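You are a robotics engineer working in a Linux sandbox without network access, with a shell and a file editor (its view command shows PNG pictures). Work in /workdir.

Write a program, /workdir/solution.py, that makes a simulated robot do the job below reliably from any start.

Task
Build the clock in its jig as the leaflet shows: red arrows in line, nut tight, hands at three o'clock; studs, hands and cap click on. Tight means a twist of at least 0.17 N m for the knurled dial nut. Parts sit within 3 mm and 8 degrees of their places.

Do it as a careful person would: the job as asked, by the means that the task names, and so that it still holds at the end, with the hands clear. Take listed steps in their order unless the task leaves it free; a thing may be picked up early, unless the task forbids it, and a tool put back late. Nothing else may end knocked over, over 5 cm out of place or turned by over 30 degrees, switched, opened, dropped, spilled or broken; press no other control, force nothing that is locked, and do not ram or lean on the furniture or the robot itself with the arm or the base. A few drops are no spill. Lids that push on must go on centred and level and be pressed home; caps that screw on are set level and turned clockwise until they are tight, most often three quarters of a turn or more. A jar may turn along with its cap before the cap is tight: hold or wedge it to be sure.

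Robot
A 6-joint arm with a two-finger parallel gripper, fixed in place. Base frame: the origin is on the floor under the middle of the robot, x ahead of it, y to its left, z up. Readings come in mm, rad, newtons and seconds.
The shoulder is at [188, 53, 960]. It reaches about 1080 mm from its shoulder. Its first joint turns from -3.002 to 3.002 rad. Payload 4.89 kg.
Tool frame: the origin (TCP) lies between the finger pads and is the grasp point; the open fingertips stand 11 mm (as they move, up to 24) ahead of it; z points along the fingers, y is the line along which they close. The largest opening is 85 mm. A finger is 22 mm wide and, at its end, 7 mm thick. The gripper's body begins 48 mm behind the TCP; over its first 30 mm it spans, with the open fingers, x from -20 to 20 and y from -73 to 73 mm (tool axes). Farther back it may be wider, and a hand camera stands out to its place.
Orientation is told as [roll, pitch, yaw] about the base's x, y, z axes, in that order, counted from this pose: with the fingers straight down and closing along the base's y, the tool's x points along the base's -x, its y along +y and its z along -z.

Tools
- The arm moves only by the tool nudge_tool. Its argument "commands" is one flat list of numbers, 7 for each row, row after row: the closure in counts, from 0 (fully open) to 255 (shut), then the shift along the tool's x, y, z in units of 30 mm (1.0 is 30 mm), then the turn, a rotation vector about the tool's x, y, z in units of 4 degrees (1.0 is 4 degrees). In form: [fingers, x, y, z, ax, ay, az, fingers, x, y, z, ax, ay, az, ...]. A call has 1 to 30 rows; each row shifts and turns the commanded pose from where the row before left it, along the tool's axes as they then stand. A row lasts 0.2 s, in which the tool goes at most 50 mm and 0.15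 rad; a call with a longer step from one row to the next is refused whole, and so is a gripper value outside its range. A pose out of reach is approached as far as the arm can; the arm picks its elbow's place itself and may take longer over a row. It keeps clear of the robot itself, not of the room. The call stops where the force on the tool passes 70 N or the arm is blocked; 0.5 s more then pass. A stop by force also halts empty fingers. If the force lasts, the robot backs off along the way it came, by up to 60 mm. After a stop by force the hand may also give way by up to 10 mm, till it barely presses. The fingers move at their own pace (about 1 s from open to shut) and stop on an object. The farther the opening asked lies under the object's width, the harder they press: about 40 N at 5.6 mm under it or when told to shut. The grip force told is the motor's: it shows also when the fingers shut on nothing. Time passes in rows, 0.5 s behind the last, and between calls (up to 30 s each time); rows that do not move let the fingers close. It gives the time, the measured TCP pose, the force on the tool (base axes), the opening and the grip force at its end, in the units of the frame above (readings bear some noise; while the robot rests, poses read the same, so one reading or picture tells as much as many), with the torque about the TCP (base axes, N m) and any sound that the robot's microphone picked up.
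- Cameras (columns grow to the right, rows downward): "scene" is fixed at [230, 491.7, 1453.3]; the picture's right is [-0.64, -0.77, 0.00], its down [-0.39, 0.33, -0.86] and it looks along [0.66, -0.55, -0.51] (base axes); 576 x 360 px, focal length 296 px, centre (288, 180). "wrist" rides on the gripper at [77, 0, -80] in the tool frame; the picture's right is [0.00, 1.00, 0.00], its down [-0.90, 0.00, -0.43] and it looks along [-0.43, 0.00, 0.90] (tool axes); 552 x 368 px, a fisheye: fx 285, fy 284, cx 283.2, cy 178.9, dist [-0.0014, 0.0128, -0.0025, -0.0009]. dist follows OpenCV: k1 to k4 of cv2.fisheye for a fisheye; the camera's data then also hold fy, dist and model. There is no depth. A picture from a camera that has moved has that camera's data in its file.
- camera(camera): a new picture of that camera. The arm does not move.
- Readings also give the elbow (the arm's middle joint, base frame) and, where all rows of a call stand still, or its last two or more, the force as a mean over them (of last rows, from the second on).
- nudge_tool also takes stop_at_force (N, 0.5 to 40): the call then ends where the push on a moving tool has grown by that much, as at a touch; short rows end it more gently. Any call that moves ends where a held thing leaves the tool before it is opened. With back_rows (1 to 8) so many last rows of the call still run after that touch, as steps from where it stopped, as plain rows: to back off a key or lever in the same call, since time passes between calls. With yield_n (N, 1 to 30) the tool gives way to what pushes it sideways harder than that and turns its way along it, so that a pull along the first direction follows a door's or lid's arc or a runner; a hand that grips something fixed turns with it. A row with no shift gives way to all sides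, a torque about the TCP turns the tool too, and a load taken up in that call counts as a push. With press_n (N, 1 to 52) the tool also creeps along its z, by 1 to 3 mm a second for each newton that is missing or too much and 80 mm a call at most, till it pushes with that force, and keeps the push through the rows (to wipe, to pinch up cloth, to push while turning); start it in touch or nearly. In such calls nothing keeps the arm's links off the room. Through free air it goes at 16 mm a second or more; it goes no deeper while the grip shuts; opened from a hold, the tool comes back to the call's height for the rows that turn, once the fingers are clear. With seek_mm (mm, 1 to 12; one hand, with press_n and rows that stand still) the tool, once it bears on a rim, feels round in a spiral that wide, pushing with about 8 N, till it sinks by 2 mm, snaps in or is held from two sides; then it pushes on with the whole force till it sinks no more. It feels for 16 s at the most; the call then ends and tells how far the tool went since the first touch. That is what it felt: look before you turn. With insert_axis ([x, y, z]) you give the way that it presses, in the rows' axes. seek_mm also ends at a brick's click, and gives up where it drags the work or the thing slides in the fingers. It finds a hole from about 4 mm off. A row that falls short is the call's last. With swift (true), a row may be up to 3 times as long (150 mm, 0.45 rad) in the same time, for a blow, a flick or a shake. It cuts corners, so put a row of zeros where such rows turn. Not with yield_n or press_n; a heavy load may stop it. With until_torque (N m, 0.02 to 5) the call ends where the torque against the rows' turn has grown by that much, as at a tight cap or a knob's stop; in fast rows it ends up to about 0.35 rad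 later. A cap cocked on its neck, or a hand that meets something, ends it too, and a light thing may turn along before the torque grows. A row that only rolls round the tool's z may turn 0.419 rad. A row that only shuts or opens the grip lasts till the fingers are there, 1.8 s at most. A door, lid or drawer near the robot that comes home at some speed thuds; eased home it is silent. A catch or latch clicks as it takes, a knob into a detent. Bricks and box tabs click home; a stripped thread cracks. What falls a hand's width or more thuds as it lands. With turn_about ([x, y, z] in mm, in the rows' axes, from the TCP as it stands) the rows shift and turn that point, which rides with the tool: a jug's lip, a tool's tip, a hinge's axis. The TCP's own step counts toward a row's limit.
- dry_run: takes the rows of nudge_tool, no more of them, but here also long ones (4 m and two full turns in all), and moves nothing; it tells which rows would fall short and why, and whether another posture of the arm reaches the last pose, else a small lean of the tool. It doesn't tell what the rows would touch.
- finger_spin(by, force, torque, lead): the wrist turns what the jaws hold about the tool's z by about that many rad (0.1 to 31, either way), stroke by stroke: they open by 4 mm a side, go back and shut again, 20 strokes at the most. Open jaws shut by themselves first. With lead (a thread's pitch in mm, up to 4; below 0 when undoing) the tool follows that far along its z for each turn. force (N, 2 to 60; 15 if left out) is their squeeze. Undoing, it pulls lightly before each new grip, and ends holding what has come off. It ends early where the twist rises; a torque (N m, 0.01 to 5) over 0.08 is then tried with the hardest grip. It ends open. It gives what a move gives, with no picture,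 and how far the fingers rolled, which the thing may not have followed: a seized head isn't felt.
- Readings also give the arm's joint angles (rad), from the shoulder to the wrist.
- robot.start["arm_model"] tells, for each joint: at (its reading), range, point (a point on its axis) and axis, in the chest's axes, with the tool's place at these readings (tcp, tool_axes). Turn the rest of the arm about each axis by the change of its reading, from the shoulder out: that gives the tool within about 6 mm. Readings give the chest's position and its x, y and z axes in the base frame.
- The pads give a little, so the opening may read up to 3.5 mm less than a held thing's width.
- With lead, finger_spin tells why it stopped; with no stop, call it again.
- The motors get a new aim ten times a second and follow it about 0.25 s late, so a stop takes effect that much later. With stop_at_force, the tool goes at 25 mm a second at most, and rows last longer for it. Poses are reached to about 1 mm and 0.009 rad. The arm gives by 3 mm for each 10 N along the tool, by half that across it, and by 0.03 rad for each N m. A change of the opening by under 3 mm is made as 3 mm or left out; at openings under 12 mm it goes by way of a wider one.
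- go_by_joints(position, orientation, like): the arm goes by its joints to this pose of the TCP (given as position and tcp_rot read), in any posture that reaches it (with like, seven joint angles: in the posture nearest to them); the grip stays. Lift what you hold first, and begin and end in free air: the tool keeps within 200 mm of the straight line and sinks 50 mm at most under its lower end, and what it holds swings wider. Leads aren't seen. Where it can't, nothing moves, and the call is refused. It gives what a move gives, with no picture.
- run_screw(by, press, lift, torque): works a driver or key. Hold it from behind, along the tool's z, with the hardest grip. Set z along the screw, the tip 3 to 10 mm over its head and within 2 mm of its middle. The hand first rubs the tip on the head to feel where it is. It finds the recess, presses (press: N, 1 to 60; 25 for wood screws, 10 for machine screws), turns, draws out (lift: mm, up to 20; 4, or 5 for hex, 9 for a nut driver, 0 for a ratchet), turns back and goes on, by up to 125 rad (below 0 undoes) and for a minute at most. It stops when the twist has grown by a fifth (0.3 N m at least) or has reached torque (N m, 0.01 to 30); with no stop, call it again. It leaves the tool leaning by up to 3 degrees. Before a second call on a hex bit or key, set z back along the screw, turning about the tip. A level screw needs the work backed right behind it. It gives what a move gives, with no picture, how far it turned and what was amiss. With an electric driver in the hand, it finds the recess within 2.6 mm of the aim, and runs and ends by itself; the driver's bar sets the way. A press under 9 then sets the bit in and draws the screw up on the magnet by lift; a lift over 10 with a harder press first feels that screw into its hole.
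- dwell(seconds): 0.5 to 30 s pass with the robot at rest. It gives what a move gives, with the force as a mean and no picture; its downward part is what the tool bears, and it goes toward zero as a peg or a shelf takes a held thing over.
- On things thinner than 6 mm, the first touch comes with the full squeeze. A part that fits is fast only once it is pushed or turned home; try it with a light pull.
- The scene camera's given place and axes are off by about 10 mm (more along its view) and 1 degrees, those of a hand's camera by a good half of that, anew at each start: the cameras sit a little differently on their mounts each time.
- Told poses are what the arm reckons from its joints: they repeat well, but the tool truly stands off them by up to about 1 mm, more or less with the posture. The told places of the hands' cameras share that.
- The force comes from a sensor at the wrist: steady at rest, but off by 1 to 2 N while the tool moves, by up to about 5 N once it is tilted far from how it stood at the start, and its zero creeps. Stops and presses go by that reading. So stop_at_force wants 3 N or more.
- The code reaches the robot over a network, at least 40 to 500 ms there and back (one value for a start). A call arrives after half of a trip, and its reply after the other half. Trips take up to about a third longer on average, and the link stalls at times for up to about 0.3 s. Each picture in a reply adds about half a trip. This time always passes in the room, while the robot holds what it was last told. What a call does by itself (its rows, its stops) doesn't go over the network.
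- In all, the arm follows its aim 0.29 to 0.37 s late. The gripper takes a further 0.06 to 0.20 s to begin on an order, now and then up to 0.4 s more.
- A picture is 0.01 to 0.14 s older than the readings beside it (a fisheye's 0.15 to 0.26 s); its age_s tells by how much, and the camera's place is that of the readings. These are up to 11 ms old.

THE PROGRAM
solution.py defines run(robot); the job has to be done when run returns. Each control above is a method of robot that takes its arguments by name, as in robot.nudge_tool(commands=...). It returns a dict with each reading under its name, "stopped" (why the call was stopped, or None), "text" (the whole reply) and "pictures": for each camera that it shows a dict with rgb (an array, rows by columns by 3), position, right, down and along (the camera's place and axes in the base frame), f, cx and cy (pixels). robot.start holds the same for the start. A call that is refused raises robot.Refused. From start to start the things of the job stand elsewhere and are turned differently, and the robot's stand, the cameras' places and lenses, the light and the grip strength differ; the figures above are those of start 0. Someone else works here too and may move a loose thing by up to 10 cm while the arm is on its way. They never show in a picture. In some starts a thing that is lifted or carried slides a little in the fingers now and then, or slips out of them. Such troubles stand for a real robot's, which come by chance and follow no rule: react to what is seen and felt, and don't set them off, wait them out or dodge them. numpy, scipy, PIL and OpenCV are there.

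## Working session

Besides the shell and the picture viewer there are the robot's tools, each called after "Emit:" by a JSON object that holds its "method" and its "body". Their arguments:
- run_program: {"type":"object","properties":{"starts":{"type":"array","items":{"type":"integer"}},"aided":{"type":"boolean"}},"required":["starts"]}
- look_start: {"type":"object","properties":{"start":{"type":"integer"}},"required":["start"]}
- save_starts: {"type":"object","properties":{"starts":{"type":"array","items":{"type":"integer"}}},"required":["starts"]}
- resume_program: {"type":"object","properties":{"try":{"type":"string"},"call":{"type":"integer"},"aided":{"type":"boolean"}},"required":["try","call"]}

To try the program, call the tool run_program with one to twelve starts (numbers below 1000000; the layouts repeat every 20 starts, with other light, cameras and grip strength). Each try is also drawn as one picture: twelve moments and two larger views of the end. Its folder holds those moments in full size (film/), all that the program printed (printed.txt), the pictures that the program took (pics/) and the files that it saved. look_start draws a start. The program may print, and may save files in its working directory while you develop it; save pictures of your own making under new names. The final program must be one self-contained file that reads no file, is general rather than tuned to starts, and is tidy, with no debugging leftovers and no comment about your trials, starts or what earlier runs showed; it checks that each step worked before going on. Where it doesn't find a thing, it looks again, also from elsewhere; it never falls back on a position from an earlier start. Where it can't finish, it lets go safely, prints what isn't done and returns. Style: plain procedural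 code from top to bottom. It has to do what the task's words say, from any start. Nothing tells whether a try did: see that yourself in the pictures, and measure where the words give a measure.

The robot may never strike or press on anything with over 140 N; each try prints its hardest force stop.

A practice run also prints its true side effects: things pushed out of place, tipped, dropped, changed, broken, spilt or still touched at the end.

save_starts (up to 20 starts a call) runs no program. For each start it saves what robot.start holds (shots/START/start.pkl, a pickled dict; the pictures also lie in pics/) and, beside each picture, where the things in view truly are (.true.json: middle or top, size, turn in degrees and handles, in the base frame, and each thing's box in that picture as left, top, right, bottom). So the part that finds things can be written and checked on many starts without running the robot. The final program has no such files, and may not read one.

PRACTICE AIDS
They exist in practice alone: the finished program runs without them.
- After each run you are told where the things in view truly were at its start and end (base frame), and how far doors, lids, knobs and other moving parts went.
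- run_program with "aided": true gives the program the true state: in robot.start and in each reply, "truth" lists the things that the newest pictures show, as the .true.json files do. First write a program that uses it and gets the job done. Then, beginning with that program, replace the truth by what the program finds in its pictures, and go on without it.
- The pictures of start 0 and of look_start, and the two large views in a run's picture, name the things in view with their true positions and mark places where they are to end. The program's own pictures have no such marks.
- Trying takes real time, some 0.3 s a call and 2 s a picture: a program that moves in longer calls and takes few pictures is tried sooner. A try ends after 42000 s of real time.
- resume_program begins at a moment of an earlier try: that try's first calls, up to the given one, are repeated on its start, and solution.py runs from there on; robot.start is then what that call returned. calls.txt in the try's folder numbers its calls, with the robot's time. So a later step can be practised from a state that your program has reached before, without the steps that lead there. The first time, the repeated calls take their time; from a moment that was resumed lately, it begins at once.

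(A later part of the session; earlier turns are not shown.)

```bash
cd /workdir && cat src/f_looking.py
```

```text
# ---------------------------------------------------------------- looking for things

# How far a pose may be off, in mm and degrees: of a thing that lies flat, and of one that may lean on another.
LYING = np.array([3, 3, 0.4, 0.2, 0.2, 10])
LEANING = np.array([3, 3, 3, 10, 10, 10])


def viewpoint(point, distance, yaw, pitch, roll=0.0):
    """The tool pose from which the camera sees a point in the free middle of its picture."""
    T = hand_pose((0, 0, 0), yaw, pitch, roll)
    T[:3, 3] = point - carry(T, np.array([77, 0, -80]) + distance * unit(np.array([-0.36, 0, 0.93])))
    return T


def look_at(robot, point, distance, turn, pitch, roll=0.0, but=()):
    """A picture of a point, from as near to the wished pose as is free. turn counts from straight outward."""
    outward = heading(point - SHOULDER)
    options = product((0, 25, 50, 90, 140), (0, -20, 20, -40, 40, -70, 70), (0, 12, -12, 25, 38, 50))
    for farther, turned, lean in sorted(options, key=lambda o: 0.6 * o[0] + 0.5 * abs(o[1]) + abs(o[2])):
        T = viewpoint(point, distance + farther, outward + turn + turned, pitch, roll)
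        T = turned_about(point, toward(outward - 90), lean) @ T
        if T[2, 2] > -0.6 or room_along([T], opening(), arm["load"]) < 11:
            continue
        if hidden(solids_but("unknown", *but), point[None] + 12 * UP, carry(T, (77, 0, -80)))[0]:
            continue
        poses = route(arm["aim"], T)
        if poses and follow(robot, poses):
            return [look(robot)]
    return []


def close_views(robot, name, T, turns=(-110, 0, 110)):
    """Pictures of a thing from near by."""
    form = FORMS[name]
    point, distance = carry(T, form["middle"]), max(145.0, 110 + form["size"])
    turns = sorted(turns, reverse=bool(wrist_roll(arm["aim"]) < 0))
    return [view for turn in turns for view in look_at(robot, point, distance, turn, -4, but=[name, *built])]


def calibrate(views, jig):
    """Find how the camera sits on its mount, together with the jig's pose."""
    spread = np.r_[8, 8, 12, np.radians([1.5, 1.5, 1.5]), 20, 20, 0.3, np.radians([0.1, 0.1, 3])]
    x = np.r_[mount, np.zeros(6)]
    for reach, share in ((16, 0.3), (12, 0.5), (12, 1), (8, 1), (5, 1), (3, 1), (2, 1), (2, 1)):
        chosen = views[:max(3, int(share * len(views)))]
        form = JIG if reach < 6 else dict(JIG, solids=JIG["solids"][:2])
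        traces = [t for t in (trace_edges(v, form, stepped(jig, x[6:]), reach) for v in chosen) if t]
        weight = np.concatenate([t["weight"] * t["trust"] for t in traces]) / 4
        x = solve_robustly(lambda x: edge_misses(traces, stepped(jig, x[6:]), x[:6]), x, weight, 0 * x, spread, 0.5 * reach)
        mount[:] = x[:6]
    for view in views:
        view.pop("free", None)
    return stepped(jig, x[6:]), support(traces)


def remember_bench(jig, leaflet):
    remember("jig", JIG, jig)
    remember("room", ROOM, jig)
    remember("leaflet", LEAFLET, leaflet)


def expect_unknown(height):
    """Keep the hand this high over the table while things on it are still unseen."""
    remember("unknown", shape([box(-260, 400, -700, 700, -8, height - 8)]), pose_of("jig"))


def find_bench(robot):
    """Find the jig and the leaflet, and set the camera right by the jig. Returns the pictures taken."""
    views = []
    for x, z in ((500, 1050), (430, 1120), (540, 1100)):
        for y in sorted((200, -120, -440), reverse=bool(arm["tool"][1, 3] > -120)):
            go(robot, hand_pose((x, y, z)))
            views.append(look(robot))
        learn_cast(views)
        world.clear()
        mount[:] = 0
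        jig = search(views, JIG, pose((0, 0, 8)), (380, 1060, -560, 300), 8, 2.5, range(-12, 13, 4), 1, blur=2)[0][0]
        x, y = jig[:2, 3]
        area = (x + 110, x + 380, y - 480, y + 480)
        leaflet = search(views, LEAFLET_FOOT, UPRIGHT, area, 0, 2.5, range(-16, 17, 2), 1, blur=2)[0][0]
        leaflet = fit(views, LEAFLET, leaflet, [15, 30, 5, 0.5, 0.5, 3], (14, 8, 4))[0]
        remember_bench(jig, shifted(leaflet, (-25, 0, 0)))
        expect_unknown(70)
        near = [view for way in ((320, 0, 20), (280, -60, 5), (260, -120, 10), (200, -90, 0, 20), (210, 0, -15),
                                 (190, 0, 30), (200, 60, 0, -20), (250, 110, 10))
                for view in look_at(robot, carry(jig, (15, 0, 0)), *way)]
        jig, quality = calibrate(near + views, jig)
        if quality > 0.55:
            remember_bench(jig, fit(views + near, LEAFLET, leaflet, [15, 30, 1, 0.5, 0.5, 3], (10, 5, 3))[0])
            return near + views
    raise Setback("the jig is not to be seen")


def tour(robot, attempt):
    """Pictures of the table; later attempts go farther afield and look from other sides."""
    aside, turn = ((0, 0), (60, 45), (-40, -45))[attempt % 3]
    rows = [(-120, (-520, -340, -160, 40, 260)), (130, (260, 0, -180, -350, -520))]
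    if attempt:
        rows = [(-120, range(-540, 541, 180)), (110, range(540, -541, -180)), (320, range(-540, 541, 180))]
    return [view for x, ys in rows for y in ys
            for view in look_at(robot, carry(pose_of("jig"), (x + aside / 2, y + aside, -8)), 270, turn, 12, but=FORMS)]


def blockers_of(name):
    return solids_but("room", "unknown", "jig", "board", name)


def likeness(views, name, T, spread, reaches=(5, 3, 2, 2), expected=False):
    """The pose refined, and how well edges and paint bear it out, from 0 to 1.

    Glare may hide the paint, so it counts less where the thing is expected, and on the nut, which nothing resembles.
    """
    blockers = blockers_of(name) + [s for plate in {"jig", "board"} & set(world) - {name} for s in world[plate]["solids"]]
    T, edges, seen = fit(views, FORMS[name], T, spread, reaches, blockers)
    paint = paint_share(views, FORMS[name], T, blockers) / 0.45 + 0.5 * (expected or name == "nut")
    return T, edges * min(1.0, seen / 0.5) * min(1.0, paint)


def turned_over(nut):
    return nut @ pose((0, 0, 9)) @ UPSIDE_DOWN


def showing_height(name, rest):
    """The height over the ground at which a thing's outline shows best."""
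    if name in handled and name != "dial":
        return 0.7 * carry(rest, FORMS[name]["solids"][0]["corners"])[:, 2].max()
    return dict(dial=34, board=8, movement=18, hanger=10).get(name, 15 if "hand" in name else 8)


def ways_to_lie(name):
    """The rests in which a thing may be found, each with the turns that are worth trying."""
    form = FORMS[name]
    return [(rest, [0] if form["turned"] and abs(rest[2, 2]) > 0.9 else range(0, 360, form["turn"]))
            for rest in (form["rests"] if name in handled else form["rests"][:1])]


def can_lie(name, T):
    """False for a pose in the table, or in another thing."""
    corners = carry(T, FORMS[name]["solids"][0]["corners"])
    core = np.array([[*corners.mean(axis=0), 0.0]])
    return corners[:, 2].min() > TABLE - 2.5 and clearance(core, but=("unknown", "dial rest", name)) > -2


def recognise(views, name, T):
    """Try the ways in which the thing may lie at about this pose, and take the best."""
    form = FORMS[name]
    middle, guesses, spread = carry(T, form["middle"]), [T], LYING
    if "stud" in name:
        head = carry(T, (0, 0, 5.5))
        guesses = [pose(head, yaw) @ pose(-head) @ T for yaw in range(0, 360, 30)]
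    elif name == "hanger":
        spread = LEANING
        guesses = [pose(middle + up * UP, heading(T[:3, 0]) + yaw, pitch) @ pose(-form["middle"])
                   for yaw in (0, 180) for up in (0, 5, 10) for pitch in (-5, -22.5, -35)]
    elif name == "dial":
        red = [paint_share(views, shape([dict(DIAL["solids"][1], paint=True)]), T @ pose(yaw=yaw))
               for yaw in range(0, 360, 3)]
        guesses = [T @ pose(yaw=3 * np.argmax(np.convolve(red[-1:] + red + red[:1], [1, 1, 1], "valid")))]
    elif "hand" in name:
        guesses, spread = [T, raised(T, 7)], LEANING
    if name in handled and name != "dial":
        area = middle[0] - 70, middle[0] + 70, middle[1] - 70, middle[1] + 70
        guesses = [T] + [turned_about(carry(guess, form["middle"]), UP, turn) @ guess for rest, yaws in ways_to_lie(name)
                         for guess, _ in search(views, form, rest, area, showing_height(name, rest), 1.0, yaws, 2,
                                                blockers=blockers_of(name))
                         for turn in (yaws if form["turned"] else (0, 180))]
    found = [likeness(views, name, guess, spread, (7, 4, 2)) for guess in guesses]
    if name in handled:
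        found += [likeness(views, name, raised(guess, up), LEANING, (7, 5, 3, 2)) for guess in guesses for up in (0, 6)]
        found = [(guess, quality - 0.08 * (i >= len(guesses))) for i, (guess, quality) in enumerate(found)]
    best = max(found, key=lambda pair: pair[1] * can_lie(name, pair[0]))[0]
    best, quality = likeness(views, name, best, spread)
    if form["turned"] and abs(best[2, 2]) < 0.7:
        best = best @ pose(yaw=heading(-best[2, :2]))
    # The nut looks alike either way up, so it is taken to lie the way nearest to that in which it was left.
    if name == "nut" and best[:3, 2] @ lost.get(name, UPRIGHT)[:3, 2] < 0:
        best = turned_over(best)
    return best, quality * can_lie(name, best)


def nearest_views(views, point, count=4):
    showing = [view for view in views if in_sight(view, point[None], 6)[0]]
    return sorted(showing, key=lambda view: np.linalg.norm(eye_of(view) - point))[:count]


def candidates(views, name, barren, far):
    """Poses at which the pictures seem to show the thing, best first, but for places that were looked at in vain."""
    form = FORMS[name]
    x, y = pose_of("jig")[:2, 3]
    big = form["size"] > 80
    area = (x - 218, x + 340, y - 630, y + 330)
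    if big or far:
        area = (x - (330 if big else 228), x + 460, y - 700, y + 660)
    found = []
    for rest, yaws in ways_to_lie(name):
        lying = raised(rest, 28 * (name == "dial"))
        found += search(views, form, lying, area, showing_height(name, rest), 2.5 if big else 1.25, yaws,
                        len(barren) + (2 if big else 6), 2 if big else 0.7, blockers_of(name))
    found = [(T, score) for T, score in found if score > 0.01]
    merit = [score * (0.2 + likeness(nearest_views(views, carry(T, form["middle"])), name, T, LEANING, (5, 3))[1])
             / (1 + gap(T, lost.get(name, T)) / 200) for T, score in found]
    chosen, known = [], [thing["pose"] for thing in world.values() if thing["form"] is form]
    for T in (found[i][0] for i in np.argsort(merit)[::-1]):
        if all(np.linalg.norm(carry(T - other, form["middle"])) > 10 for other in barren + known + chosen):
            chosen.append(T)
    return chosen


def identify(robot, name, T, enough=0.5):
    """Look closely at a place, and remember the thing if it is there. Returns the likeness."""
    T, quality = recognise(close_views(robot, name, T), name, T)
    if quality > enough:
        remember(name, FORMS[name], T)
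        if name == "dial" and T[2, 3] > TABLE + 26 and gap(T, pose_of("jig")) > 100:
            remember("dial rest", DIAL_REST, T)
    return quality


def seen_in_place(views, name):
    """False if the pictures show the place where a thing was, without the thing."""
    corners = carry(pose_of(name), FORMS[name]["corners"]) + 3 * UP
    showing = [view for view in nearest_views(views, middle_of(name))
               if (in_sight(view, corners) & ~hidden(blockers_of(name), corners, eye_of(view))).mean() > 0.6]
    return not showing or likeness(showing, name, pose_of(name), LYING / 2, (3, 2), True)[1] > 0.28


def loose_things():
    return [name for name in FORMS if name not in built]


def take_stock(robot, wanted, views):
    """Make sure of where the loose things are; wanted ones that these pictures don't show are sought all over the table."""
    loose = loose_things()
    barren = {name: [] for name in loose}
    for attempt in range(4):
        for name in loose:
            if name in world and not seen_in_place(views, name):
                forget(name)
                identify(robot, name, lost[name])
        for name in loose:
            missing = [other for other in loose if other not in world and FORMS[other] is FORMS[name]]
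            if name in missing[:1]:
                expect_unknown(30 if "movement" in world and "dial" in world else 60)
                enough = max(0.35, 0.5 - 0.05 * (attempt + (name in handled)))
                for T in candidates(views, name, barren[name][-6:], attempt > 1 or name in handled)[:len(missing) + 1]:
                    if missing and identify(robot, missing[0], T, enough) < 0.33:
                        barren[name].append(T)
                    missing = [other for other in missing if other not in world]
        if all(name in world for name in wanted) or attempt == 3:
            break
        views = tour(robot, attempt)
    world.pop("unknown", None)
```

```bash
cd /workdir && cat src/g_grasps.py
```

```text
# ---------------------------------------------------------------- choosing grasps
# A grasp holds the tool's pose in the part's frame, the part's pose in the tool's frame once the pads have
# centred it, its width, the opening on the way in, and a cost that is weighed against millimetres of room.

AMPLE_ROOM = 4.0
LEANS = (0, -15, 15, -30, 30, -45, 45)
WIDE_LEANS = (*LEANS, 55, 63)


def pinch(point, width, spin, lean, aside=0.0):
    """A tool pose whose pads close on the upright through a point, with their lowest corner at its height."""
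    T = hand_pose((0, 0, 0), spin, lean)
    side = 1 if lean <= 0 else -1
    corner = point - side * toward(spin) * (11 * (1 - abs(lean) / 45) + aside)
    return shifted(T, corner - carry(T, (11 * side, 0, fingertip(width))))


def grasp_variants(tool, width, cost, exact=True):
    """The grasp with a wide opening, and with narrow ones for cramped places."""
    return [dict(tool=tool @ pose((0, off, 0)), grip=inverse(tool), width=width, open=width + margin, cost=cost + extra,
                 exact=exact)
            for margin, off, extra in ((10, 0, 0), (6, 0, 0.3), (7, 2, 0.6), (7, -2, 0.6))]


def exact_grasps(name):
    """Grasps in which a part's pose is sure enough to fit it."""
    if name == "movement":
        ways = [(pinch((0, 0, floor), 55.2, spin, lean), 55.2, abs(lean) / 20)
                for spin, lean, floor in product((0, 90, 180, 270), LEANS, (7.5, 2))]
    elif name == "hanger":
        # Held far from its hole, it swings in the fingers as soon as it bears on the shaft.
        ways = [(pinch((x, 0, floor), 24, spin, lean), 24, abs(lean) / 60 + x / 10 + (floor + 5.5) / 3)
                for spin, lean, x, floor in product((0, 180), (*LEANS, -22, 22), (0, 5, 12, 20, 26), (-5.5, -3))]
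    elif "stud" in name:
        ways = [(pinch((6.3 - 22 * np.sin(np.radians(slope)), 0, -0.3), 13.8, 180, 90 - slope, 11 * (1 - slope / 45)),
                 13.8, (slope - 8) / 6) for slope in (8, 11, 14, 18)]
    elif "hand" in name:
        ways = [(pinch((0, 0, 1.3), 13.2, spin + skew, lean), 13.2, abs(lean) / 20 + abs(skew) / 12)
                for spin, skew, lean in product((0, 180), (0, -10, 10), LEANS)]
    else:
        width = 23.7 if name == "nut" else 12.9
        ways = [(pinch((0, 0, 1.3), width, spin, lean, aside), width, abs(lean) / 15 + abs(aside) / 8)
                for spin, lean, aside in product(range(0, 360, 20), LEANS, (0, -6, 6)) if lean == 0 or aside == 0]
    return [grasp for way in ways for grasp in grasp_variants(*way)]


def skewed_hanger_grasps():
    """Grasps of the hanger as it lies, with a wide opening: the pads turn it straight as they close."""
    T = pose_of("hanger")
    upright, upturned = [(17, 0, -6.5), (23, 0, -6.5), (30, 0, -13), (38, 0, -6.5)], [(24, 0, 0.5), (30, 0, 0.5)]
    points = carry(T, upright if T[2, 2] > 0 else upturned)
    grasps = []
    for spin, lean, point in product((0, 180), WIDE_LEANS, points):
        tool = pinch(point, 24, heading(T[:3, 0]) + spin, lean)
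        grasps += [dict(tool=inverse(T) @ turned_about(point, UP, skew) @ tool, grip=inverse(tool) @ T, width=24,
                        open=34 + 1.1 * abs(skew), cost=1 + abs(lean) / 40 + abs(skew) / 20, exact=False)
                   for skew in (0, -15, 15, -30, 30, -40, 40)]
    return grasps


def rough_grasps(name):
    """Grasps of a part's main body as it lies, from any side: good enough to put it somewhere else."""
    T, form = pose_of(name), FORMS[name]
    if name == "hanger" and abs(T[2, 1]) < 0.7:
        return skewed_hanger_grasps()
    corners = carry(T, form["corners"] if form["turned"] else form["solids"][0]["corners"])
    centre = carry(T, form["solids"][0]["corners"].mean(axis=0))
    if form["turned"]:
        lying = abs(T[2, 2]) < 0.7
        spins = [(heading(T[:3, 2]) + skew, lying * (0.8 * bool(skew % 90) + 0.3 * bool(skew % 180)))
                 for skew in range(0, 360, 15)]
    else:
        spins = [(heading(T[:3, k]) + turn, 1.5 * (k != 1)) for k in range(3) if abs(T[2, k]) < 0.6 for turn in (90, 270)]
    grasps = []
    for (spin, extra), lean, aside, floor in product(spins, WIDE_LEANS, (0, -6, 6), (1, 4)):
        across = toward(spin + 90)
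        span = (corners - centre) @ across
        point = centre + across * (span.max() + span.min()) / 2
        point[2] = corners[:, 2].min() + floor
        if lean == 0 or (aside == 0 and (floor == 1 or not form["turned"])):
            cost = 0.3 + extra + abs(lean) / 30 + abs(aside) / 12 + floor / 5
            grasps += grasp_variants(inverse(T) @ pinch(point, np.ptp(span), spin, lean, aside), np.ptp(span), cost, False)
    return grasps


def room_to_pick(name, T, grasp):
    tool = T @ grasp["tool"]
    room = room_along([raised(tool, z) for z in (1, 8, 20, 45)], grasp["open"], enough=AMPLE_ROOM, above=3)
    if room > -5:
        room = min(room, room_along([raised(tool, 1)], grasp["width"], but=[name], enough=AMPLE_ROOM, above=3))
    return room


def room_to_place(name, tool, width):
    poses = [raised(tool, z) for z in (1, 12, 35, 70)]
    return room_along(poses, width + 6, but=[name], enough=AMPLE_ROOM, above=3)


def best_goal(name, grip, width, goals):
    """The pose among the goals to which a part in this grip is best brought, with the room there and the merit."""
    best = (None, -1000.0, -1000.0)
    options = [(cost + abs(wrist_roll(goal @ inverse(grip))) / 400, goal) for goal, cost in goals]
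    for cost, goal in sorted(options, key=lambda option: option[0]):
        if AMPLE_ROOM - cost < best[2]:
            break
        room = room_to_place(name, goal @ inverse(grip), width)
        if room - cost > best[2]:
            best = (goal, room, room - cost)
    return best


def best_grasp(name, grasps, goals_of):
    """The grasp that leaves the most room both where the part lies and at one of its goals, and that room."""
    T = pose_of(name)
    best, best_room, best_merit = None, -1000.0, -1000.0
    options = [(grasp["cost"] + abs(wrist_roll(T @ grasp["tool"])) / 400, grasp) for grasp in grasps]
    for cost, grasp in sorted(options, key=lambda option: option[0]):
        if AMPLE_ROOM - cost < best_merit:
            break
        room = room_to_pick(name, T, grasp)
        if room - cost > best_merit and room > -1:
            room = min(room, best_goal(name, grasp["grip"], grasp["width"], goals_of(grasp))[1])
            if room - cost > best_merit and room > -2:
                best, best_room, best_merit = grasp, room, room - cost
    return best, best_room


def free_spots(name, near):
    """Three places on the table, with their costs, where a part can lie with room all round and in easy reach."""
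    jig = pose_of("jig")
    spots, chosen = [], []
    for x, y in product(range(-150, 140, 20), range(-540, 480, 20)):
        spot = carry(jig, (x, y, TABLE - PLATE))
        distance = np.linalg.norm((spot - SHOULDER)[:2])
        if np.hypot(x, y) > 160 and 400 < distance < 800:
            ring = np.array([[*spot[:2], TABLE + z, 0.0] for z in (4, 30)])
            room = clearance(ring, ("room", "unknown", name), 120) - FORMS[name]["size"]
            cost = max(0, 45 - room) / 5 + max(0, 90 - room) / 60 + max(0, distance - 700) / 100 + 1.5 * (y > -100)
            spots.append((cost + np.linalg.norm(spot - near) / 400, spot))
    for cost, spot in sorted(spots, key=lambda option: option[0]):
        if len(chosen) < 3 and all(np.linalg.norm(spot - other) > 70 for _, other in chosen):
            chosen.append((cost, spot))
    return [(cost - chosen[0][0], spot) for cost, spot in chosen]


def way_to_lay(name, grip, width):
    """The pose, as near to its usual rest as the hand allows, in which a part in this grip is let go on the table.

    Returns it with a cost for the angle by which the part still has to topple and the height by which it has to fall.
    """
    form = FORMS[name]
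    wanted = -grip[:3, :3] @ form["rests"][0][2, :3]
    if form["turned"] and abs(form["rests"][0][2, 2]) < 0.5:
        wanted = unit(UP + [0.01, 0, 0] - grip[:3, 2] * grip[2, 2])
    pads = np.array(list(product((-11, 11), (-width / 2 - 11, width / 2 + 11), [fingertip(width)])))
    balls = np.vstack([[ball for ball in hand_balls(round(width + 6)) if ball[2] < -10], [0, 0, -HAND_LENGTH, 95]])
    axis = unit(cross(wanted, UP + [0.01, 0, 0]))
    for angle in range(0, 180, 3):
        down = Rotation.from_rotvec(np.radians(angle) * axis).apply(wanted)
        part_depth, pad_depth = (carry(grip, form["corners"]) @ down).max(), (pads @ down).max()
        if (balls[:, :3] @ down + balls[:, 3]).max() + 2 < max(part_depth, pad_depth):
            break
    lying = pose()
    lying[:3, :3] = Rotation.align_vectors([-UP], [down @ grip[:3, :3]])[0].as_matrix()
    fall = max(0.0, pad_depth - part_depth)
    place = -carry(lying, form["middle"]) * [1, 1, 0] + (fall - carry(lying, form["corners"])[:, 2].min()) * UP
    return shifted(lying, place), angle / 8 + fall / 4


def parking_goals(name, grip, width, spots):
    """Poses on the free spots for a part in this grip, with their costs."""
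    lying = way_to_lay(name, grip, width)[0]
    return [(pose(spot, yaw) @ lying, cost) for cost, spot in spots for yaw in range(0, 360, 30)]


# The dial is pinched at its rim with the fingers one over the other. They come in sloping, so that
# the hand clears the table, and raise the rim until the dial lies along them.
DIAL_SLOPE, DIAL_TILT, DIAL_DROP, DIAL_GAP = 25.0, 7.5, 13.5, 24.0


def tipped(T, bearing, point, angle):
    """The motion that raises the side of the dial at this bearing, about a point given from that side."""
    side = T @ pose(yaw=bearing)
    return turned_about(carry(side, point), -side[:3, 1], angle)


def rim_tool(bearing, flip):
    """The tool's pose in the dial's frame."""
    return pose(yaw=bearing) @ pose((83, 0, 3), pitch=-90) @ pose(yaw=90 * flip)


def dial_pick_pose(dial, bearing, flip, raised_by):
    level = tipped(dial, bearing, (72, 0, 3), DIAL_SLOPE - raised_by) @ dial @ rim_tool(bearing, flip)
    return tipped(dial, bearing, (-48, 0, 0), raised_by) @ level


def dial_over_seat(seat, bearing):
    return raised(tipped(seat, bearing, (0, 0, 0), DIAL_TILT) @ seat, DIAL_DROP)


def dial_release_poses(tool, seat, bearing):
    """The hand lets the rim down on the posts as it slopes again, and then draws back."""
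    start, side = carry(tool, (0, 0, 16)), seat @ pose(yaw=bearing)
    way = carry(side, (77, 0, 3)) - start
    poses = [shifted(turned_about(start, -side[:3, 1], (DIAL_SLOPE - DIAL_TILT) * share) @ tool, way * share)
             for share in np.linspace(0.1, 1, 10)]
    return poses + [poses[-1] @ pose((0, 0, -back)) for back in (8, 16, 24, 32, 40)]


def best_rim_grasp(dial, seat, but=()):
    """The wrist's side, the bearing and the camera's side that leave most room on the rest and on the jig, and that room."""
    options, now = [], arm["wrist"]
    for arm["wrist"], bearing, flip in product((1, -1), range(0, 360, 5), (1, -1)):
        holding = dial_over_seat(seat, bearing) @ rim_tool(bearing, flip)
        room = room_along([holding, raised(holding, 30), raised(holding, 70)], 8, but=["dial", *but], above=3)
        if room > -5:
            picking = [dial_pick_pose(dial, bearing, flip, angle) for angle in (0, 12, DIAL_SLOPE)]
            start = picking[0] @ pose((0, 0, -40))
            leaving = dial_release_poses(holding, seat, bearing)
            poses = picking + [start, raised(start, 50), raised(picking[-1], 60), raised(leaving[-1], 60)] + leaving[2::3]
            wide = room_along(poses, DIAL_GAP, but=["dial", *but], above=3)
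            askew = max(abs(T[:3, 2] @ arm_posture(T[:3, 3], T[:3, 2])["left"]) for T in (holding, start, picking[-1]))
            merit = min(room, wide) + wide / 10 - 2 * askew ** 4 - abs(wrist_roll(holding)) / 400 + 0.3 * arm["wrist"]
            options.append((merit, arm["wrist"], bearing, flip, min(room, wide)))
    arm["wrist"] = now
    return max(options, default=(0, 1, 0, 1, -1000.0))[1:]


def seats(name):
    """The poses in which a part belongs in the clock, with their costs."""
    jig = pose_of("jig")
    twelve = heading(jig[:3, 0])
    if name == "movement":
        return [(pose(jig[:3, 3], twelve), 0)]
    if "stud" in name:
        holes = [carry(pose_of("dial"), hole + 6 * UP) for hole in STUD_HOLES]
        taken = [middle_of(other) for other in BRASS_STUDS if other in world and other != name]
        free = [hole for hole in holes[1:] if all(np.linalg.norm(hole - stud) > 8 for stud in taken)]
        return [(pose(holes[0] if name == "white stud" else free[0], yaw), 0) for yaw in range(0, 360, 10)]
    # Tightening the nut drags the dial a little clockwise.
    twelve += 1.5 * (name == "dial")
    height = {"hanger": 18, "dial": 20, "nut": 26, "hour hand": 38, "minute hand": 45, "cap": 52}[name]
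    floor = pose_of("dial")[2, 3] - 20 if "dial" in built else jig[2, 3]
    place = [*carry(pose_of("movement"), height * UP)[:2], floor + height]
    if "hand" in name:
        twelve = heading(pose_of("dial")[:3, 0])
    yaws = range(0, 360, 20) if FORMS[name]["turned"] else [twelve - 90 * (name == "hour hand")]
    return [(pose(place, yaw), 0) for yaw in yaws]


def releases(name):
    """The poses in which a part is let go: over its seat by as much as the fingers or its own fit keep it from it."""
    height = {"movement": 2.5, "hanger": 6.0, "nut": NUT_ON_THREAD}.get(name, 1.0)
    return [(raised(T, height), cost) for T, cost in seats(name)]
```

```bash
cd /workdir && cat src/h_handling.py
```

```text
# ---------------------------------------------------------------- taking, carrying and setting down


def correct(robot, goal):
    """Move by what is missing to the goal; the arm takes its aim in whole millimetres. False if nothing is."""
    missing = np.round(0.8 * (goal[:3, 3] - arm["tool"][:3, 3]))
    if not missing.any() and angle_between(arm["tool"], goal) < 0.6:
        return False
    go(robot, stepped(arm["aim"], np.r_[missing, turn_between(arm["tool"], goal)]), step=10, turn=4)
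    return True


def descend(robot, goal, step=2):
    """Go straight down to the goal's height, or until something is touched twice. Returns the height that is left."""
    for tries in range(6):
        before = arm["tool"][2, 3]
        arrived = go(robot, raised(arm["aim"], goal[2, 3] - before), step=step, stop_at_force=5)
        left = arm["tool"][2, 3] - goal[2, 3]
        if arrived or left < 2 or (tries and before - arm["tool"][2, 3] < 1):
            break
        step = 1
    return left


def rise(robot, by):
    if not go(robot, raised(arm["aim"], by), step=9):
        raise Setback(f"the arm was stopped as it rose ({arm['reply']['stopped']})")


def push_down(robot, force, rows=6, **options):
    """Press straight down with a force, and then ease off."""
    down = (-arm["aim"][2, :3]).tolist()
    follow(robot, [arm["aim"]] * rows, press_n=force, insert_axis=down, **options)
    if still_held():
        follow(robot, [arm["aim"]] * 6, press_n=3, insert_axis=down)


def sight_again(robot, name, spread):
    """Make sure that a part is still in its place, and take its pose from here."""
    T, quality = likeness([look(robot)], name, pose_of(name), spread, expected=True)
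    if quality < 0.2 or gap(T, pose_of(name)) > 3:
        forget(name)
        raise Setback(f"the {name} is no longer where it was")
    remember(name, FORMS[name], T)


def hold(name, grip, looks=()):
    """Note how a part sits in the fingers, and the pictures that show it so."""
    arm.update(held=name, grip=grip, load=filling(FORMS[name], grip), looks=list(looks))
    if not looks:
        arm["first_grip"] = grip


def empty_hand():
    lost[arm["held"]] = arm["tool"] @ arm["grip"]
    arm.update(held=None, grip=None, load=(), width=-1.0)


def shut_on(robot, name, grip, width):
    set_fingers(robot, 0)
    forget(name)
    if not width - 4.5 < opening() < width + 4:
        missed = opening()
        set_fingers(robot, max(missed, width) + 8)
        raise Setback(f"the fingers closed to {missed} mm on the {name}")
    hold(name, grip)
    handled.add(name)
    arm.update(width=opening(), snapped=False)


def let_go(robot):
    set_fingers(robot, arm["width"] + 7)
    empty_hand()


def still_held():
    return opening() > arm["width"] / 2


def ends_seen(view, form, T):
    """How well a picture bears out those edges of a held part that move when it slides."""
    trace = trace_edges(view, form, T, 2)
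    return support([dict(trace, weight=trace["weight"] * trace["across"][:, 1] ** 2)]) if trace else 0.0


def dial_in_hand(view):
    """The held dial shows edge-on, as a strip. The strip's two ends tell where its middle is."""
    eye, middle = eye_of(view), carry(arm["grip"], DIAL["middle"])
    angles = np.radians(np.arange(-66, 16, 0.1))
    lines = np.array([np.c_[eye[0] + 160 * np.sin(angles), y + 0 * angles, eye[2] + 160 * np.cos(angles)] for y in (-1, 0, 1)])
    colours = sample(view["smooth"], project(view, lines)).mean(axis=0)
    step = np.linalg.norm(np.roll(colours, 2, 0) - np.roll(colours, -2, 0), axis=1) / (np.linalg.norm(colours, axis=1) + 30)
    edge = step / (step + 0.1)
    shifts = np.array(list(product(np.arange(-4, 4.1, 0.2), [0], np.arange(-4, 14.1, 0.2))))
    x, _, z = (middle + shifts - eye).T
    merit = -0.02 * shifts[:, 0] ** 2 - 0.01 * abs(shifts[:, 2])
    for side in (1, -1):
        within = np.max([np.roll(edge, side * k) for k in range(7, 40)], axis=0)
        merit += np.interp(np.arctan2(x, z) + side * np.arcsin(85 / np.hypot(x, z)), angles, edge - 0.7 * within)
    if arm["looks"] and merit.max() < merit[np.linalg.norm(shifts, axis=1) < 0.9].max() + 0.2:
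        return arm["grip"]
    return shifted(arm["grip"], shifts[merit.argmax()])


def check_grip(view):
    """See how the part sits in the fingers.

    The camera rides with the part and tells little along its line of sight. So the part is taken to sit
    about as it was grasped, unless a slide or swing under its weight fits the picture clearly better.
    """
    name, first = arm["held"], arm["first_grip"]
    if not still_held():
        raise Setback(f"the {name} has slipped out")
    form = FORMS[name]
    view = dict(view, told=inverse(view["tool"]) @ view["told"], tool=np.eye(4), down=unit(-view["tool"][2, :3] * [1, 0, 1]))
    looks = arm["looks"] + [view]
    if name == "dial":
        return hold(name, dial_in_hand(view), looks)
    turns = [0.1] * 3 if form["turned"] else [0.5, 1, 1]
    best = fit(looks, form, first, [0.8, 0.4, 0.15, *turns], (4, 3, 2, 2))[0]
    best_merit = ends_seen(view, form, best) - 0.02 * gap(best, first) ** 2
    tips = (0, 0, fingertip(arm["width"]) - 4)
    swings = [0] if form["turned"] else [0, -8, 8, -16, 16, -25, 25]
    downs = [view["down"]] + [other["down"] for other in looks[-2:-1] if other["down"] @ view["down"] < 0.9]
    for down, slide, swing in product(downs, range(0, 13, 2), swings):
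        guess = shifted(turned_about(tips, (0, 1, 0), swing) @ arm["grip"], slide * down)
        free = [0.15, 0.4, 1.5, turns[0], 3 if swing else 0.1, turns[2]]
        T = fit([view], form, guess, free, (3, 2, 2), axes=np.c_[cross((0, 1, 0), down), (0, 1, 0), down])[0]
        merit = ends_seen(view, form, T) - 0.12 - 0.004 * slide - 0.06 * bool(swing)
        if merit > best_merit and ((T - first)[:3, 3] @ down > 2.2 or angle_between(T, first) > 4):
            best, best_merit, looks = T, merit, []
    hold(name, best, looks)


def pick(robot, name, grasp):
    set_fingers(robot, grasp["open"])
    travel(robot, raised(pose_of(name) @ grasp["tool"], 35))
    sight_again(robot, name, [1.5, 1.5, 0.3, 0.3, 0.3, 2])
    tool = pose_of(name) @ grasp["tool"]
    correct(robot, raised(tool, 35))
    if descend(robot, tool) > 3:
        forget(name)
        raise Setback(f"the fingers met something over the {name}")
    off = (inverse(arm["tool"]) @ tool)[:3, 3] * [1, 0, 1]
    shut_on(robot, name, pose(off) @ grasp["grip"], grasp["width"])
    rise(robot, 45)
    if grasp["exact"]:
        check_grip(look(robot))


def put_down(robot):
    """Lay the held part on a free spot."""
    name = arm["held"]
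    goals = parking_goals(name, arm["grip"], arm["width"], free_spots(name, arm["tool"][:3, 3]))
    goal, room, _ = best_goal(name, arm["grip"], arm["width"], goals)
    if room < -20:
        raise Setback(f"there is no place for the {name}")
    tool = goal @ inverse(arm["grip"])
    travel(robot, raised(tool, 25))
    descend(robot, raised(tool, -2))
    let_go(robot)
    rise(robot, 40)


def lay_dial(robot, seat, bearing):
    poses = dial_release_poses(arm["aim"], seat, bearing)
    set_fingers(robot, 14)
    empty_hand()
    lost["dial"] = seat
    follow(robot, poses, [counts_for(min(DIAL_GAP, 14 + i)) for i in range(len(poses))])
    rise(robot, 60)


def put_dial_back(robot):
    """Lay the held dial where it was taken: on the bare table it could not be picked up again."""
    bearing = heading(inverse(arm["grip"])[:3, 3])
    tool = dial_over_seat(lost["dial"], bearing) @ inverse(arm["grip"])
    travel(robot, raised(tool, 40))
    descend(robot, tool)
    lay_dial(robot, lost["dial"], bearing)


def track(views, names, spread, blockers):
    """Shift these things, as one, to where the pictures show them."""
    frame = pose_of(names[0])
    whole = shape([part for name in names for part in placed(world[name]["form"], inverse(frame) @ pose_of(name))], 1.2, 0.4)
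    T, quality, _ = fit(views, whole, frame, spread, (5, 3, 2, 2), [*blockers, *solids_but("room", *names)])
    if quality > 0.3:
        for name in names:
            remember(name, world[name]["form"], T @ inverse(frame) @ pose_of(name))
    return quality


def track_clock(views, blockers=()):
    """Follow the clock as the pictures show it from here.

    It has some play in its jig, but until the dial is on, a single picture may show too little of it to tell.
    """
    if "dial" not in built:
        track(views, ["jig", *built], [1, 1, 0.2, 0.02, 0.02, 0.02], blockers)
    if "dial" in built or (built and len(views) > 1):
        track(views, built, [1.5, 1.5, 0.4, 0.05, 0.05, 2], blockers)


def hover(robot, goal_of, height):
    """Hold the part exactly this high over the pose that goal_of() gives. Returns the tool's pose down there."""
    travel(robot, raised(goal_of() @ inverse(arm["grip"]), height + 20))
    for turn in range(4):
        view = look(robot)
        check_grip(view)
        track_clock([view], placed(FORMS[arm["held"]], view["tool"] @ arm["grip"]))
        home = goal_of() @ inverse(arm["grip"])
        if turn == 3 or not correct(robot, raised(home, height)):
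            return home


def lower_into_place(robot, home, slack):
    """Lower the held part until it is within slack of home, feeling for the hole where it bears on a rim."""
    for _ in range(3):
        if descend(robot, home, 1) <= slack or arm["snapped"] or not still_held():
            break
        push_down(robot, 8, rows=2, seek_mm=2)
        if arm["tool"][2, 3] - home[2, 3] <= slack or np.linalg.norm((arm["tool"] - home)[:2, 3]) > 3.5:
            break
    return still_held() and (arm["snapped"] or arm["tool"][2, 3] - home[2, 3] <= slack)


def feel_for_hole(robot, home, slack):
    """Lower a held stud. Where its peg bears on the dial, lift it and try a little aside: dragging it would twist it."""
    along, across = unit(home[:3, 2] * [1, 1, 0]), unit(home[:3, 1] * [1, 1, 0])
    for a, b in ((0, 0), (1, 0), (-1, 0), (0, 1), (0, -1), (2, 0), (-2, 0), (1, 1), (-1, -1), (1, -1), (-1, 1)):
        if a or b:
            rise(robot, 3)
            place = home[:3, 3] + 1.1 * (a * along + b * across)
            go(robot, shifted(arm["aim"], np.round(place - arm["tool"][:3, 3]) * [1, 1, 0]))
        if descend(robot, home, 1) <= slack or arm["snapped"] or not still_held():
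            return still_held()
    return False


def recover(robot):
    """After a setback: back off upward, put down what is still held, and unfold the wrist."""
    rest(robot)
    arm["aim"] = arm["tool"]
    if arm["held"] and not still_held():
        empty_hand()
    go(robot, raised(arm["aim"], np.clip(900 - arm["aim"][2, 3], 5, 50)), step=5, stop_at_force=15)
    if arm["held"] == "dial":
        put_dial_back(robot)
    elif arm["held"]:
        put_down(robot)
    fold_wrist(robot, 1)
```

```bash
cd /workdir && cat src/i_steps.py
```

```text
# ---------------------------------------------------------------- the steps of the job


def from_the_clock(point):
    return np.linalg.norm((point - pose_of("jig")[:3, 3])[:2])


def ways_in_the_clock(name, views):
    """Poses in which a part may have come down in or near its seat."""
    seat = seats(name)[0][0]
    if "stud" in name:
        return [pose(carry(pose_of("dial"), hole + up * UP)) for hole in STUD_HOLES for up in (6, 9)]
    heights = dict(movement=(0, 9), hanger=(0, 8, 20), dial=(0, 10), nut=(0, 2, 5.7, 9, 12, 19)).get(name, (0, 3, 7, 14))
    turns = [0] if FORMS[name]["turned"] else range(0, 360, 10)
    ways = [raised(seat, height) @ pose(yaw=turn) for height in heights for turn in turns]
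    if name == "hanger":
        x, y = seat[:2, 3]
        ways += [T for T, _ in search(views, HANGER, pose(18 * UP), (x - 90, x + 90, y - 90, y + 90), 19, 1.0, turns, 4)]
    return ways


def look_at_seat(robot, name, enough=0.55):
    """See whether and how a part sits in the clock. Any way but the right one needs a likeness of enough."""
    seat, spread = seats(name)[0][0], [2, 2, 2, 3, 3, 5]
    set_fingers(robot, 85)
    views = close_views(robot, name, seat, (-60, 60))
    track_clock(views, placed(FORMS[name], seat))
    T, quality = likeness(views, name, seats(name)[0][0], spread, expected=True)
    if quality < 0.45 or name == "nut":
        found = [likeness(views, name, guess, spread, (6, 4, 2), True) for guess in ways_in_the_clock(name, views)]
        T, quality = likeness(views, name, max(found, key=lambda pair: pair[1])[0], spread, (3, 2), True)
        if quality < enough:
            return
    remember(name, FORMS[name], T)


def check_nut_on_thread():
    """A nut that lies upside down slides past its thread, down to the dial."""
    T = pose_of("nut")
    if from_the_clock(T[:3, 3]) < 4 and T[2, 2] > 0 and T[2, 3] < DIAL_FACE + NUT_ON_THREAD / 2:
        remember("nut", NUT, turned_over(T))


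def seek(robot, name):
    """Look for a thing round about its last place, and then all over the table."""
    set_fingers(robot, 85)
    place = lost.get(name, pose_of("jig"))[:3, 3] * [1, 1, 0] + TABLE * UP
    low = [*FORMS, "jig", "dial rest"]
    take_stock(robot, [name], [view for turn in (-60, 60) for view in look_at(robot, place, 250, turn, 5, but=low)])
    if name not in world:
        lost.pop(name, None)


def find(robot, name):
    """Make sure of where the part is that comes next."""
    near_clock = name in lost and from_the_clock(lost[name][:3, 3]) < 100
    if name not in world and near_clock:
        look_at_seat(robot, name)
    if name not in world:
        seek(robot, name)
    if name not in world and near_clock:
        look_at_seat(robot, name, 0.35)
    if name not in world:
        raise DeadEnd(f"the {name} is not to be seen")


def park(robot, name):
    """Move a part to a free spot, where it can be taken from any side, and turn it toward its usual rest."""
    spots = free_spots(name, middle_of(name))
    grasps = [dict(grasp, cost=grasp["cost"] + way_to_lay(name, grasp["grip"], grasp["width"])[1])
              for grasp in exact_grasps(name) + rough_grasps(name) if (pose_of(name) @ grasp["tool"])[2, 2] < -0.2]
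    grasp, _ = best_grasp(name, grasps, lambda grasp: parking_goals(name, grasp["grip"], grasp["width"], spots))
    if grasp is None:
        forget(name)
        raise Setback(f"there is no room to take the {name}")
    pick(robot, name, grasp)
    put_down(robot)
    set_fingers(robot, 85)
    identify(robot, name, lost[name])


def clear_jig(robot, but):
    """Move away the small parts that lie where the clock is to be."""
    for _ in range(12):
        for name in loose_things():
            if name in lost and name not in world and name != but:
                seek(robot, name)
        near = [name for name in loose_things() if name in world and name not in ("board", "dial", "movement", but)
                and from_the_clock(middle_of(name)) < 105 + FORMS[name]["size"]]
        if not near:
            return
        park(robot, max(near, key=lambda name: middle_of(name)[2]))
    raise Setback("the jig is not clear")


def height_over_seat(name):
    return pose_of(name)[2, 3] - seats(name)[0][0][2, 3]


def sits_right(name, degrees=5):
    """Whether a part is in its seat, or as near as it gets before it is pressed or screwed home."""
    T = pose_of(name)
    seat = min((goal for goal, _ in seats(name)), key=lambda goal: angle_between(goal, T))
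    loose = name == "nut" or "stud" in name
    return (np.linalg.norm((T - seat)[:2, 3]) < 3 and -2 < height_over_seat(name) < (8 if loose else 2.5)
            and tilt_of(T) < (12 if loose else 5)
            and (FORMS[name]["turned"] or abs(wrap(heading(T[:3, 0]) - heading(seat[:3, 0]))) < degrees))


def insert(robot, name):
    """Bring the held part into its seat and let go."""
    goal, room, _ = best_goal(name, arm["grip"], arm["width"], releases(name))
    if room < -2:
        raise Setback(f"the {name} does not sit well in the fingers")

    def goal_of():
        return min((T for T, _ in releases(name)), key=lambda T: angle_between(T, goal))

    height = 12 if name == "movement" else 9 if "stud" in name else SHAFT_TIP + 4 - goal[2, 3]
    for _ in range(3):
        home = hover(robot, goal_of, height)
        if (feel_for_hole if "stud" in name else lower_into_place)(robot, raised(home, -1.5), 3.5):
            break
        if not still_held():
            raise Setback(f"the {name} has slipped out")
        rise(robot, home[2, 3] + height + 10 - arm["tool"][2, 3])
    else:
        raise Setback(f"the {name} does not go into its place")
    for force in (15, 30) if "hand" in name or name == "cap" else ():
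        if not arm["snapped"]:
            push_down(robot, force)
    let_go(robot)
    rise(robot, 45)


def transfer(robot, name, least_room):
    """Take a part to its seat, or to a free spot if it needs a better grasp."""
    goals = releases(name)
    grasp, room = best_grasp(name, exact_grasps(name), lambda grasp: goals)
    if grasp is None or room < least_room:
        park(robot, name)
    else:
        pick(robot, name, grasp)
        insert(robot, name)


def take_dial(robot, bearing, flip):
    def pick_pose(raised_by=0):
        return dial_pick_pose(pose_of("dial"), bearing, flip, raised_by)

    back = pose((0, 0, -40))
    set_fingers(robot, DIAL_GAP)
    travel(robot, raised(pick_pose() @ back, 50))
    go(robot, pick_pose() @ back, step=10, stop_at_force=6)
    sight_again(robot, "dial", [1.5, 1.5, 0.3, 0.1, 0.1, 0.5])
    correct(robot, pick_pose() @ back)
    try:
        if not go(robot, arm["aim"] @ inverse(back), step=5, stop_at_force=4):
            raise Setback("the fingers met the dial's rim")
        follow(robot, [pick_pose(angle) for angle in range(1, 13)])
        lifted = [pick_pose(angle) for angle in np.linspace(13, DIAL_SLOPE, 7)]
        shut_on(robot, "dial", inverse(rim_tool(bearing, flip)), 9)
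    except Setback:
        go(robot, arm["aim"] @ back, step=8)
        raise
    follow(robot, lifted)
    arm["width"] = 6.0
    rise(robot, 70)
    check_grip(look(robot))


def transfer_dial(robot):
    side, bearing, flip, room = best_rim_grasp(pose_of("dial"), seats("dial")[0][0])
    if room < 0:
        raise Setback("there is no room to take the dial")
    fold_wrist(robot, side)
    take_dial(robot, bearing, flip)
    for _ in range(3):
        home = hover(robot, lambda: dial_over_seat(seats("dial")[0][0], bearing), SHAFT_TIP + 5 - 768 - DIAL_DROP)
        if lower_into_place(robot, home, 2.5):
            break
        rise(robot, 40)
    else:
        raise Setback("the dial does not go over the shaft")
    lay_dial(robot, seats("dial")[0][0], bearing)
    fold_wrist(robot, 1)


def seat_part(robot, name):
    for rounds in range(7):
        if "dial" not in built:
            clear_jig(robot, name)
        find(robot, name)
        if name == "nut":
            check_nut_on_thread()
        if sits_right(name):
            built.append(name)
            return
        if name == "dial":
            transfer_dial(robot)
        else:
            transfer(robot, name, 1.5 if rounds == 0 else -2)
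    raise Setback(f"the {name} is not in its place")


def upright_over(name, place, width):
    """An upright tool pose at a place in the clock, turned so that it has the most room."""
    poses = [hand_pose(place, heading(place - SHOULDER) + turn) for turn in (0, -30, 30, -60, 60, -90, 90, -120, 120)]
    touched = [name, "movement", "dial"]
    return max(poses, key=lambda T: room_along([T, raised(T, 10), raised(T, 30)], width, but=touched, enough=6))


def stand_over(robot, name, height, width):
    """Hold the upright hand exactly over a part in the clock, with its fingertips this high."""
    def goal():
        return upright_over(name, np.array([*pose_of(name)[:2, 3], height + fingertip(width)]), width)

    set_fingers(robot, width)
    travel(robot, raised(goal(), 15))
    track_clock([look(robot)])
    correct(robot, goal())


def tighten_nut(robot, name):
    grip_height = DIAL_FACE + 2.5 + fingertip(24)
    stand_over(robot, name, SHAFT_TIP + 3, 36)
    place = np.array([*arm["tool"][:2, 3], grip_height])
    if descend(robot, pose(place)) > 2:
        raise Setback("the fingers met something beside the nut")
    for _ in range(9):
        reply = note(robot.finger_spin(by=6.28, force=20, torque=0.25, lead=1.0))
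        arm.update(aim=arm["tool"], counts=counts_for(opening()))
        if reply["stopped"]:
            break
        correct(robot, hand_pose(place, heading(-arm["tool"][:3, 0])))
    tight = "torque asked" in str(reply["stopped"])
    rise(robot, 45)
    look_at_seat(robot, name)
    if not tight or pose_of(name)[2, 3] > DIAL_FACE + 1.5:
        raise Setback("the nut is not tight on the dial")


def press_home(robot, name):
    """Press a part with the fingertips until it clicks; they straddle the shaft where it sticks out."""
    top = pose_of(name)[2, 3] + FORMS[name]["corners"][:, 2].max()
    width = {"hour hand": 7, "minute hand": 6}.get(name, 0)
    stand_over(robot, name, top + 8 if width == 0 else SHAFT_TIP + 4, width)
    if descend(robot, pose((0, 0, top - 6 + fingertip(width)))) < 1:
        raise Setback(f"the fingertips did not meet the {name}")
    for force in (15, 30, 45, 52):
        if not arm["snapped"]:
            push_down(robot, force)
    rise(robot, 30)


def click_on(robot, name):
    """Seat a part and see that it clicks. Without a click, it has to be seen right down after the hardest push."""
    if name in built:
        built.remove(name)
        if name in world:
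            forget(name)
    seat_part(robot, name)
    if not arm["snapped"]:
        press_home(robot, name)
    if not arm["snapped"]:
        forget(name)
        built.remove(name)
        find(robot, name)
        if not sits_right(name) or height_over_seat(name) > 0.7:
            raise Setback(f"the {name} did not click")
        built.append(name)
    arm["snapped"] = False


def inspect(robot, name):
    """A last look at the clock."""
    set_fingers(robot, 85)
    views = close_views(robot, "dial", pose_of("dial"))
    track_clock(views)
    amiss = []
    for part in built[built.index("dial"):]:
        T, quality = likeness(views, part, pose_of(part), [1, 1, 1, 1, 1, 3], expected=True)
        remember(part, FORMS[part], T)
        if (quality < 0.25 and part != "nut") or not sits_right(part, 8):
            amiss.append(part)
    if amiss:
        raise DeadEnd(f"these parts do not look right: {', '.join(amiss)}")


def survey(robot, name):
    views = find_bench(robot)
    take_stock(robot, loose_things(), views + tour(robot, 0))


def check_table(robot, name):
    """Make sure of where all parts are: one that lay on the jig would be shut in under the dial."""
    set_fingers(robot, 85)
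    take_stock(robot, loose_things(), tour(robot, 0))


def attempt(robot, step, name):
    """Do a step, and after a setback begin it afresh."""
    for tries in range(8):
        try:
            if tries:
                recover(robot)
            if tries and built:
                set_fingers(robot, 85)
                track_clock(close_views(robot, "movement", pose_of("movement"), (-60, 60)))
            return step(robot, name)
        except DeadEnd:
            raise
        except (Setback, robot.Refused) as why:
            print(f"{name}: {why}")
    raise Setback(f"the {name} keeps failing")


def withdraw(robot):
    """Let go of what is still held, on the table if that can be done, and take the hand up and away."""
    try:
        recover(robot)
    except (Setback, robot.Refused):
        if arm["held"]:
            descend(robot, pose((0, 0, TABLE)), 4)
            let_go(robot)
    go(robot, raised(arm["aim"], np.clip(1000 - arm["aim"][2, 3], 1, 150)), stop_at_force=15)


STEPS = [(survey, "table"), (seat_part, "movement"), (seat_part, "hanger"), (check_table, "dial"),
         (seat_part, "dial"), (seat_part, "nut"), (tighten_nut, "nut"),
         *[(click_on, name) for name in ["white stud", *BRASS_STUDS, "hour hand", "minute hand", "cap"]], (inspect, "clock")]


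def run(robot):
    for store in (world, lost, built, handled):
        store.clear()
    arm.update(counts=0.0, held=None, grip=None, load=(), width=-1.0, snapped=False, offsets=[])
    note(robot.start)
    arm["aim"] = arm["tool"]
    for number, (step, name) in enumerate(STEPS):
        try:
            attempt(robot, step, name)
        except Setback as why:
            left = [name] if step is inspect else dict.fromkeys(part for _, part in STEPS[max(number, 1):-1])
            print(f"Stopped: {why}. Not done: {', '.join(left)}.")
            break
    else:
        print("The clock is built.")
    withdraw(robot)
```

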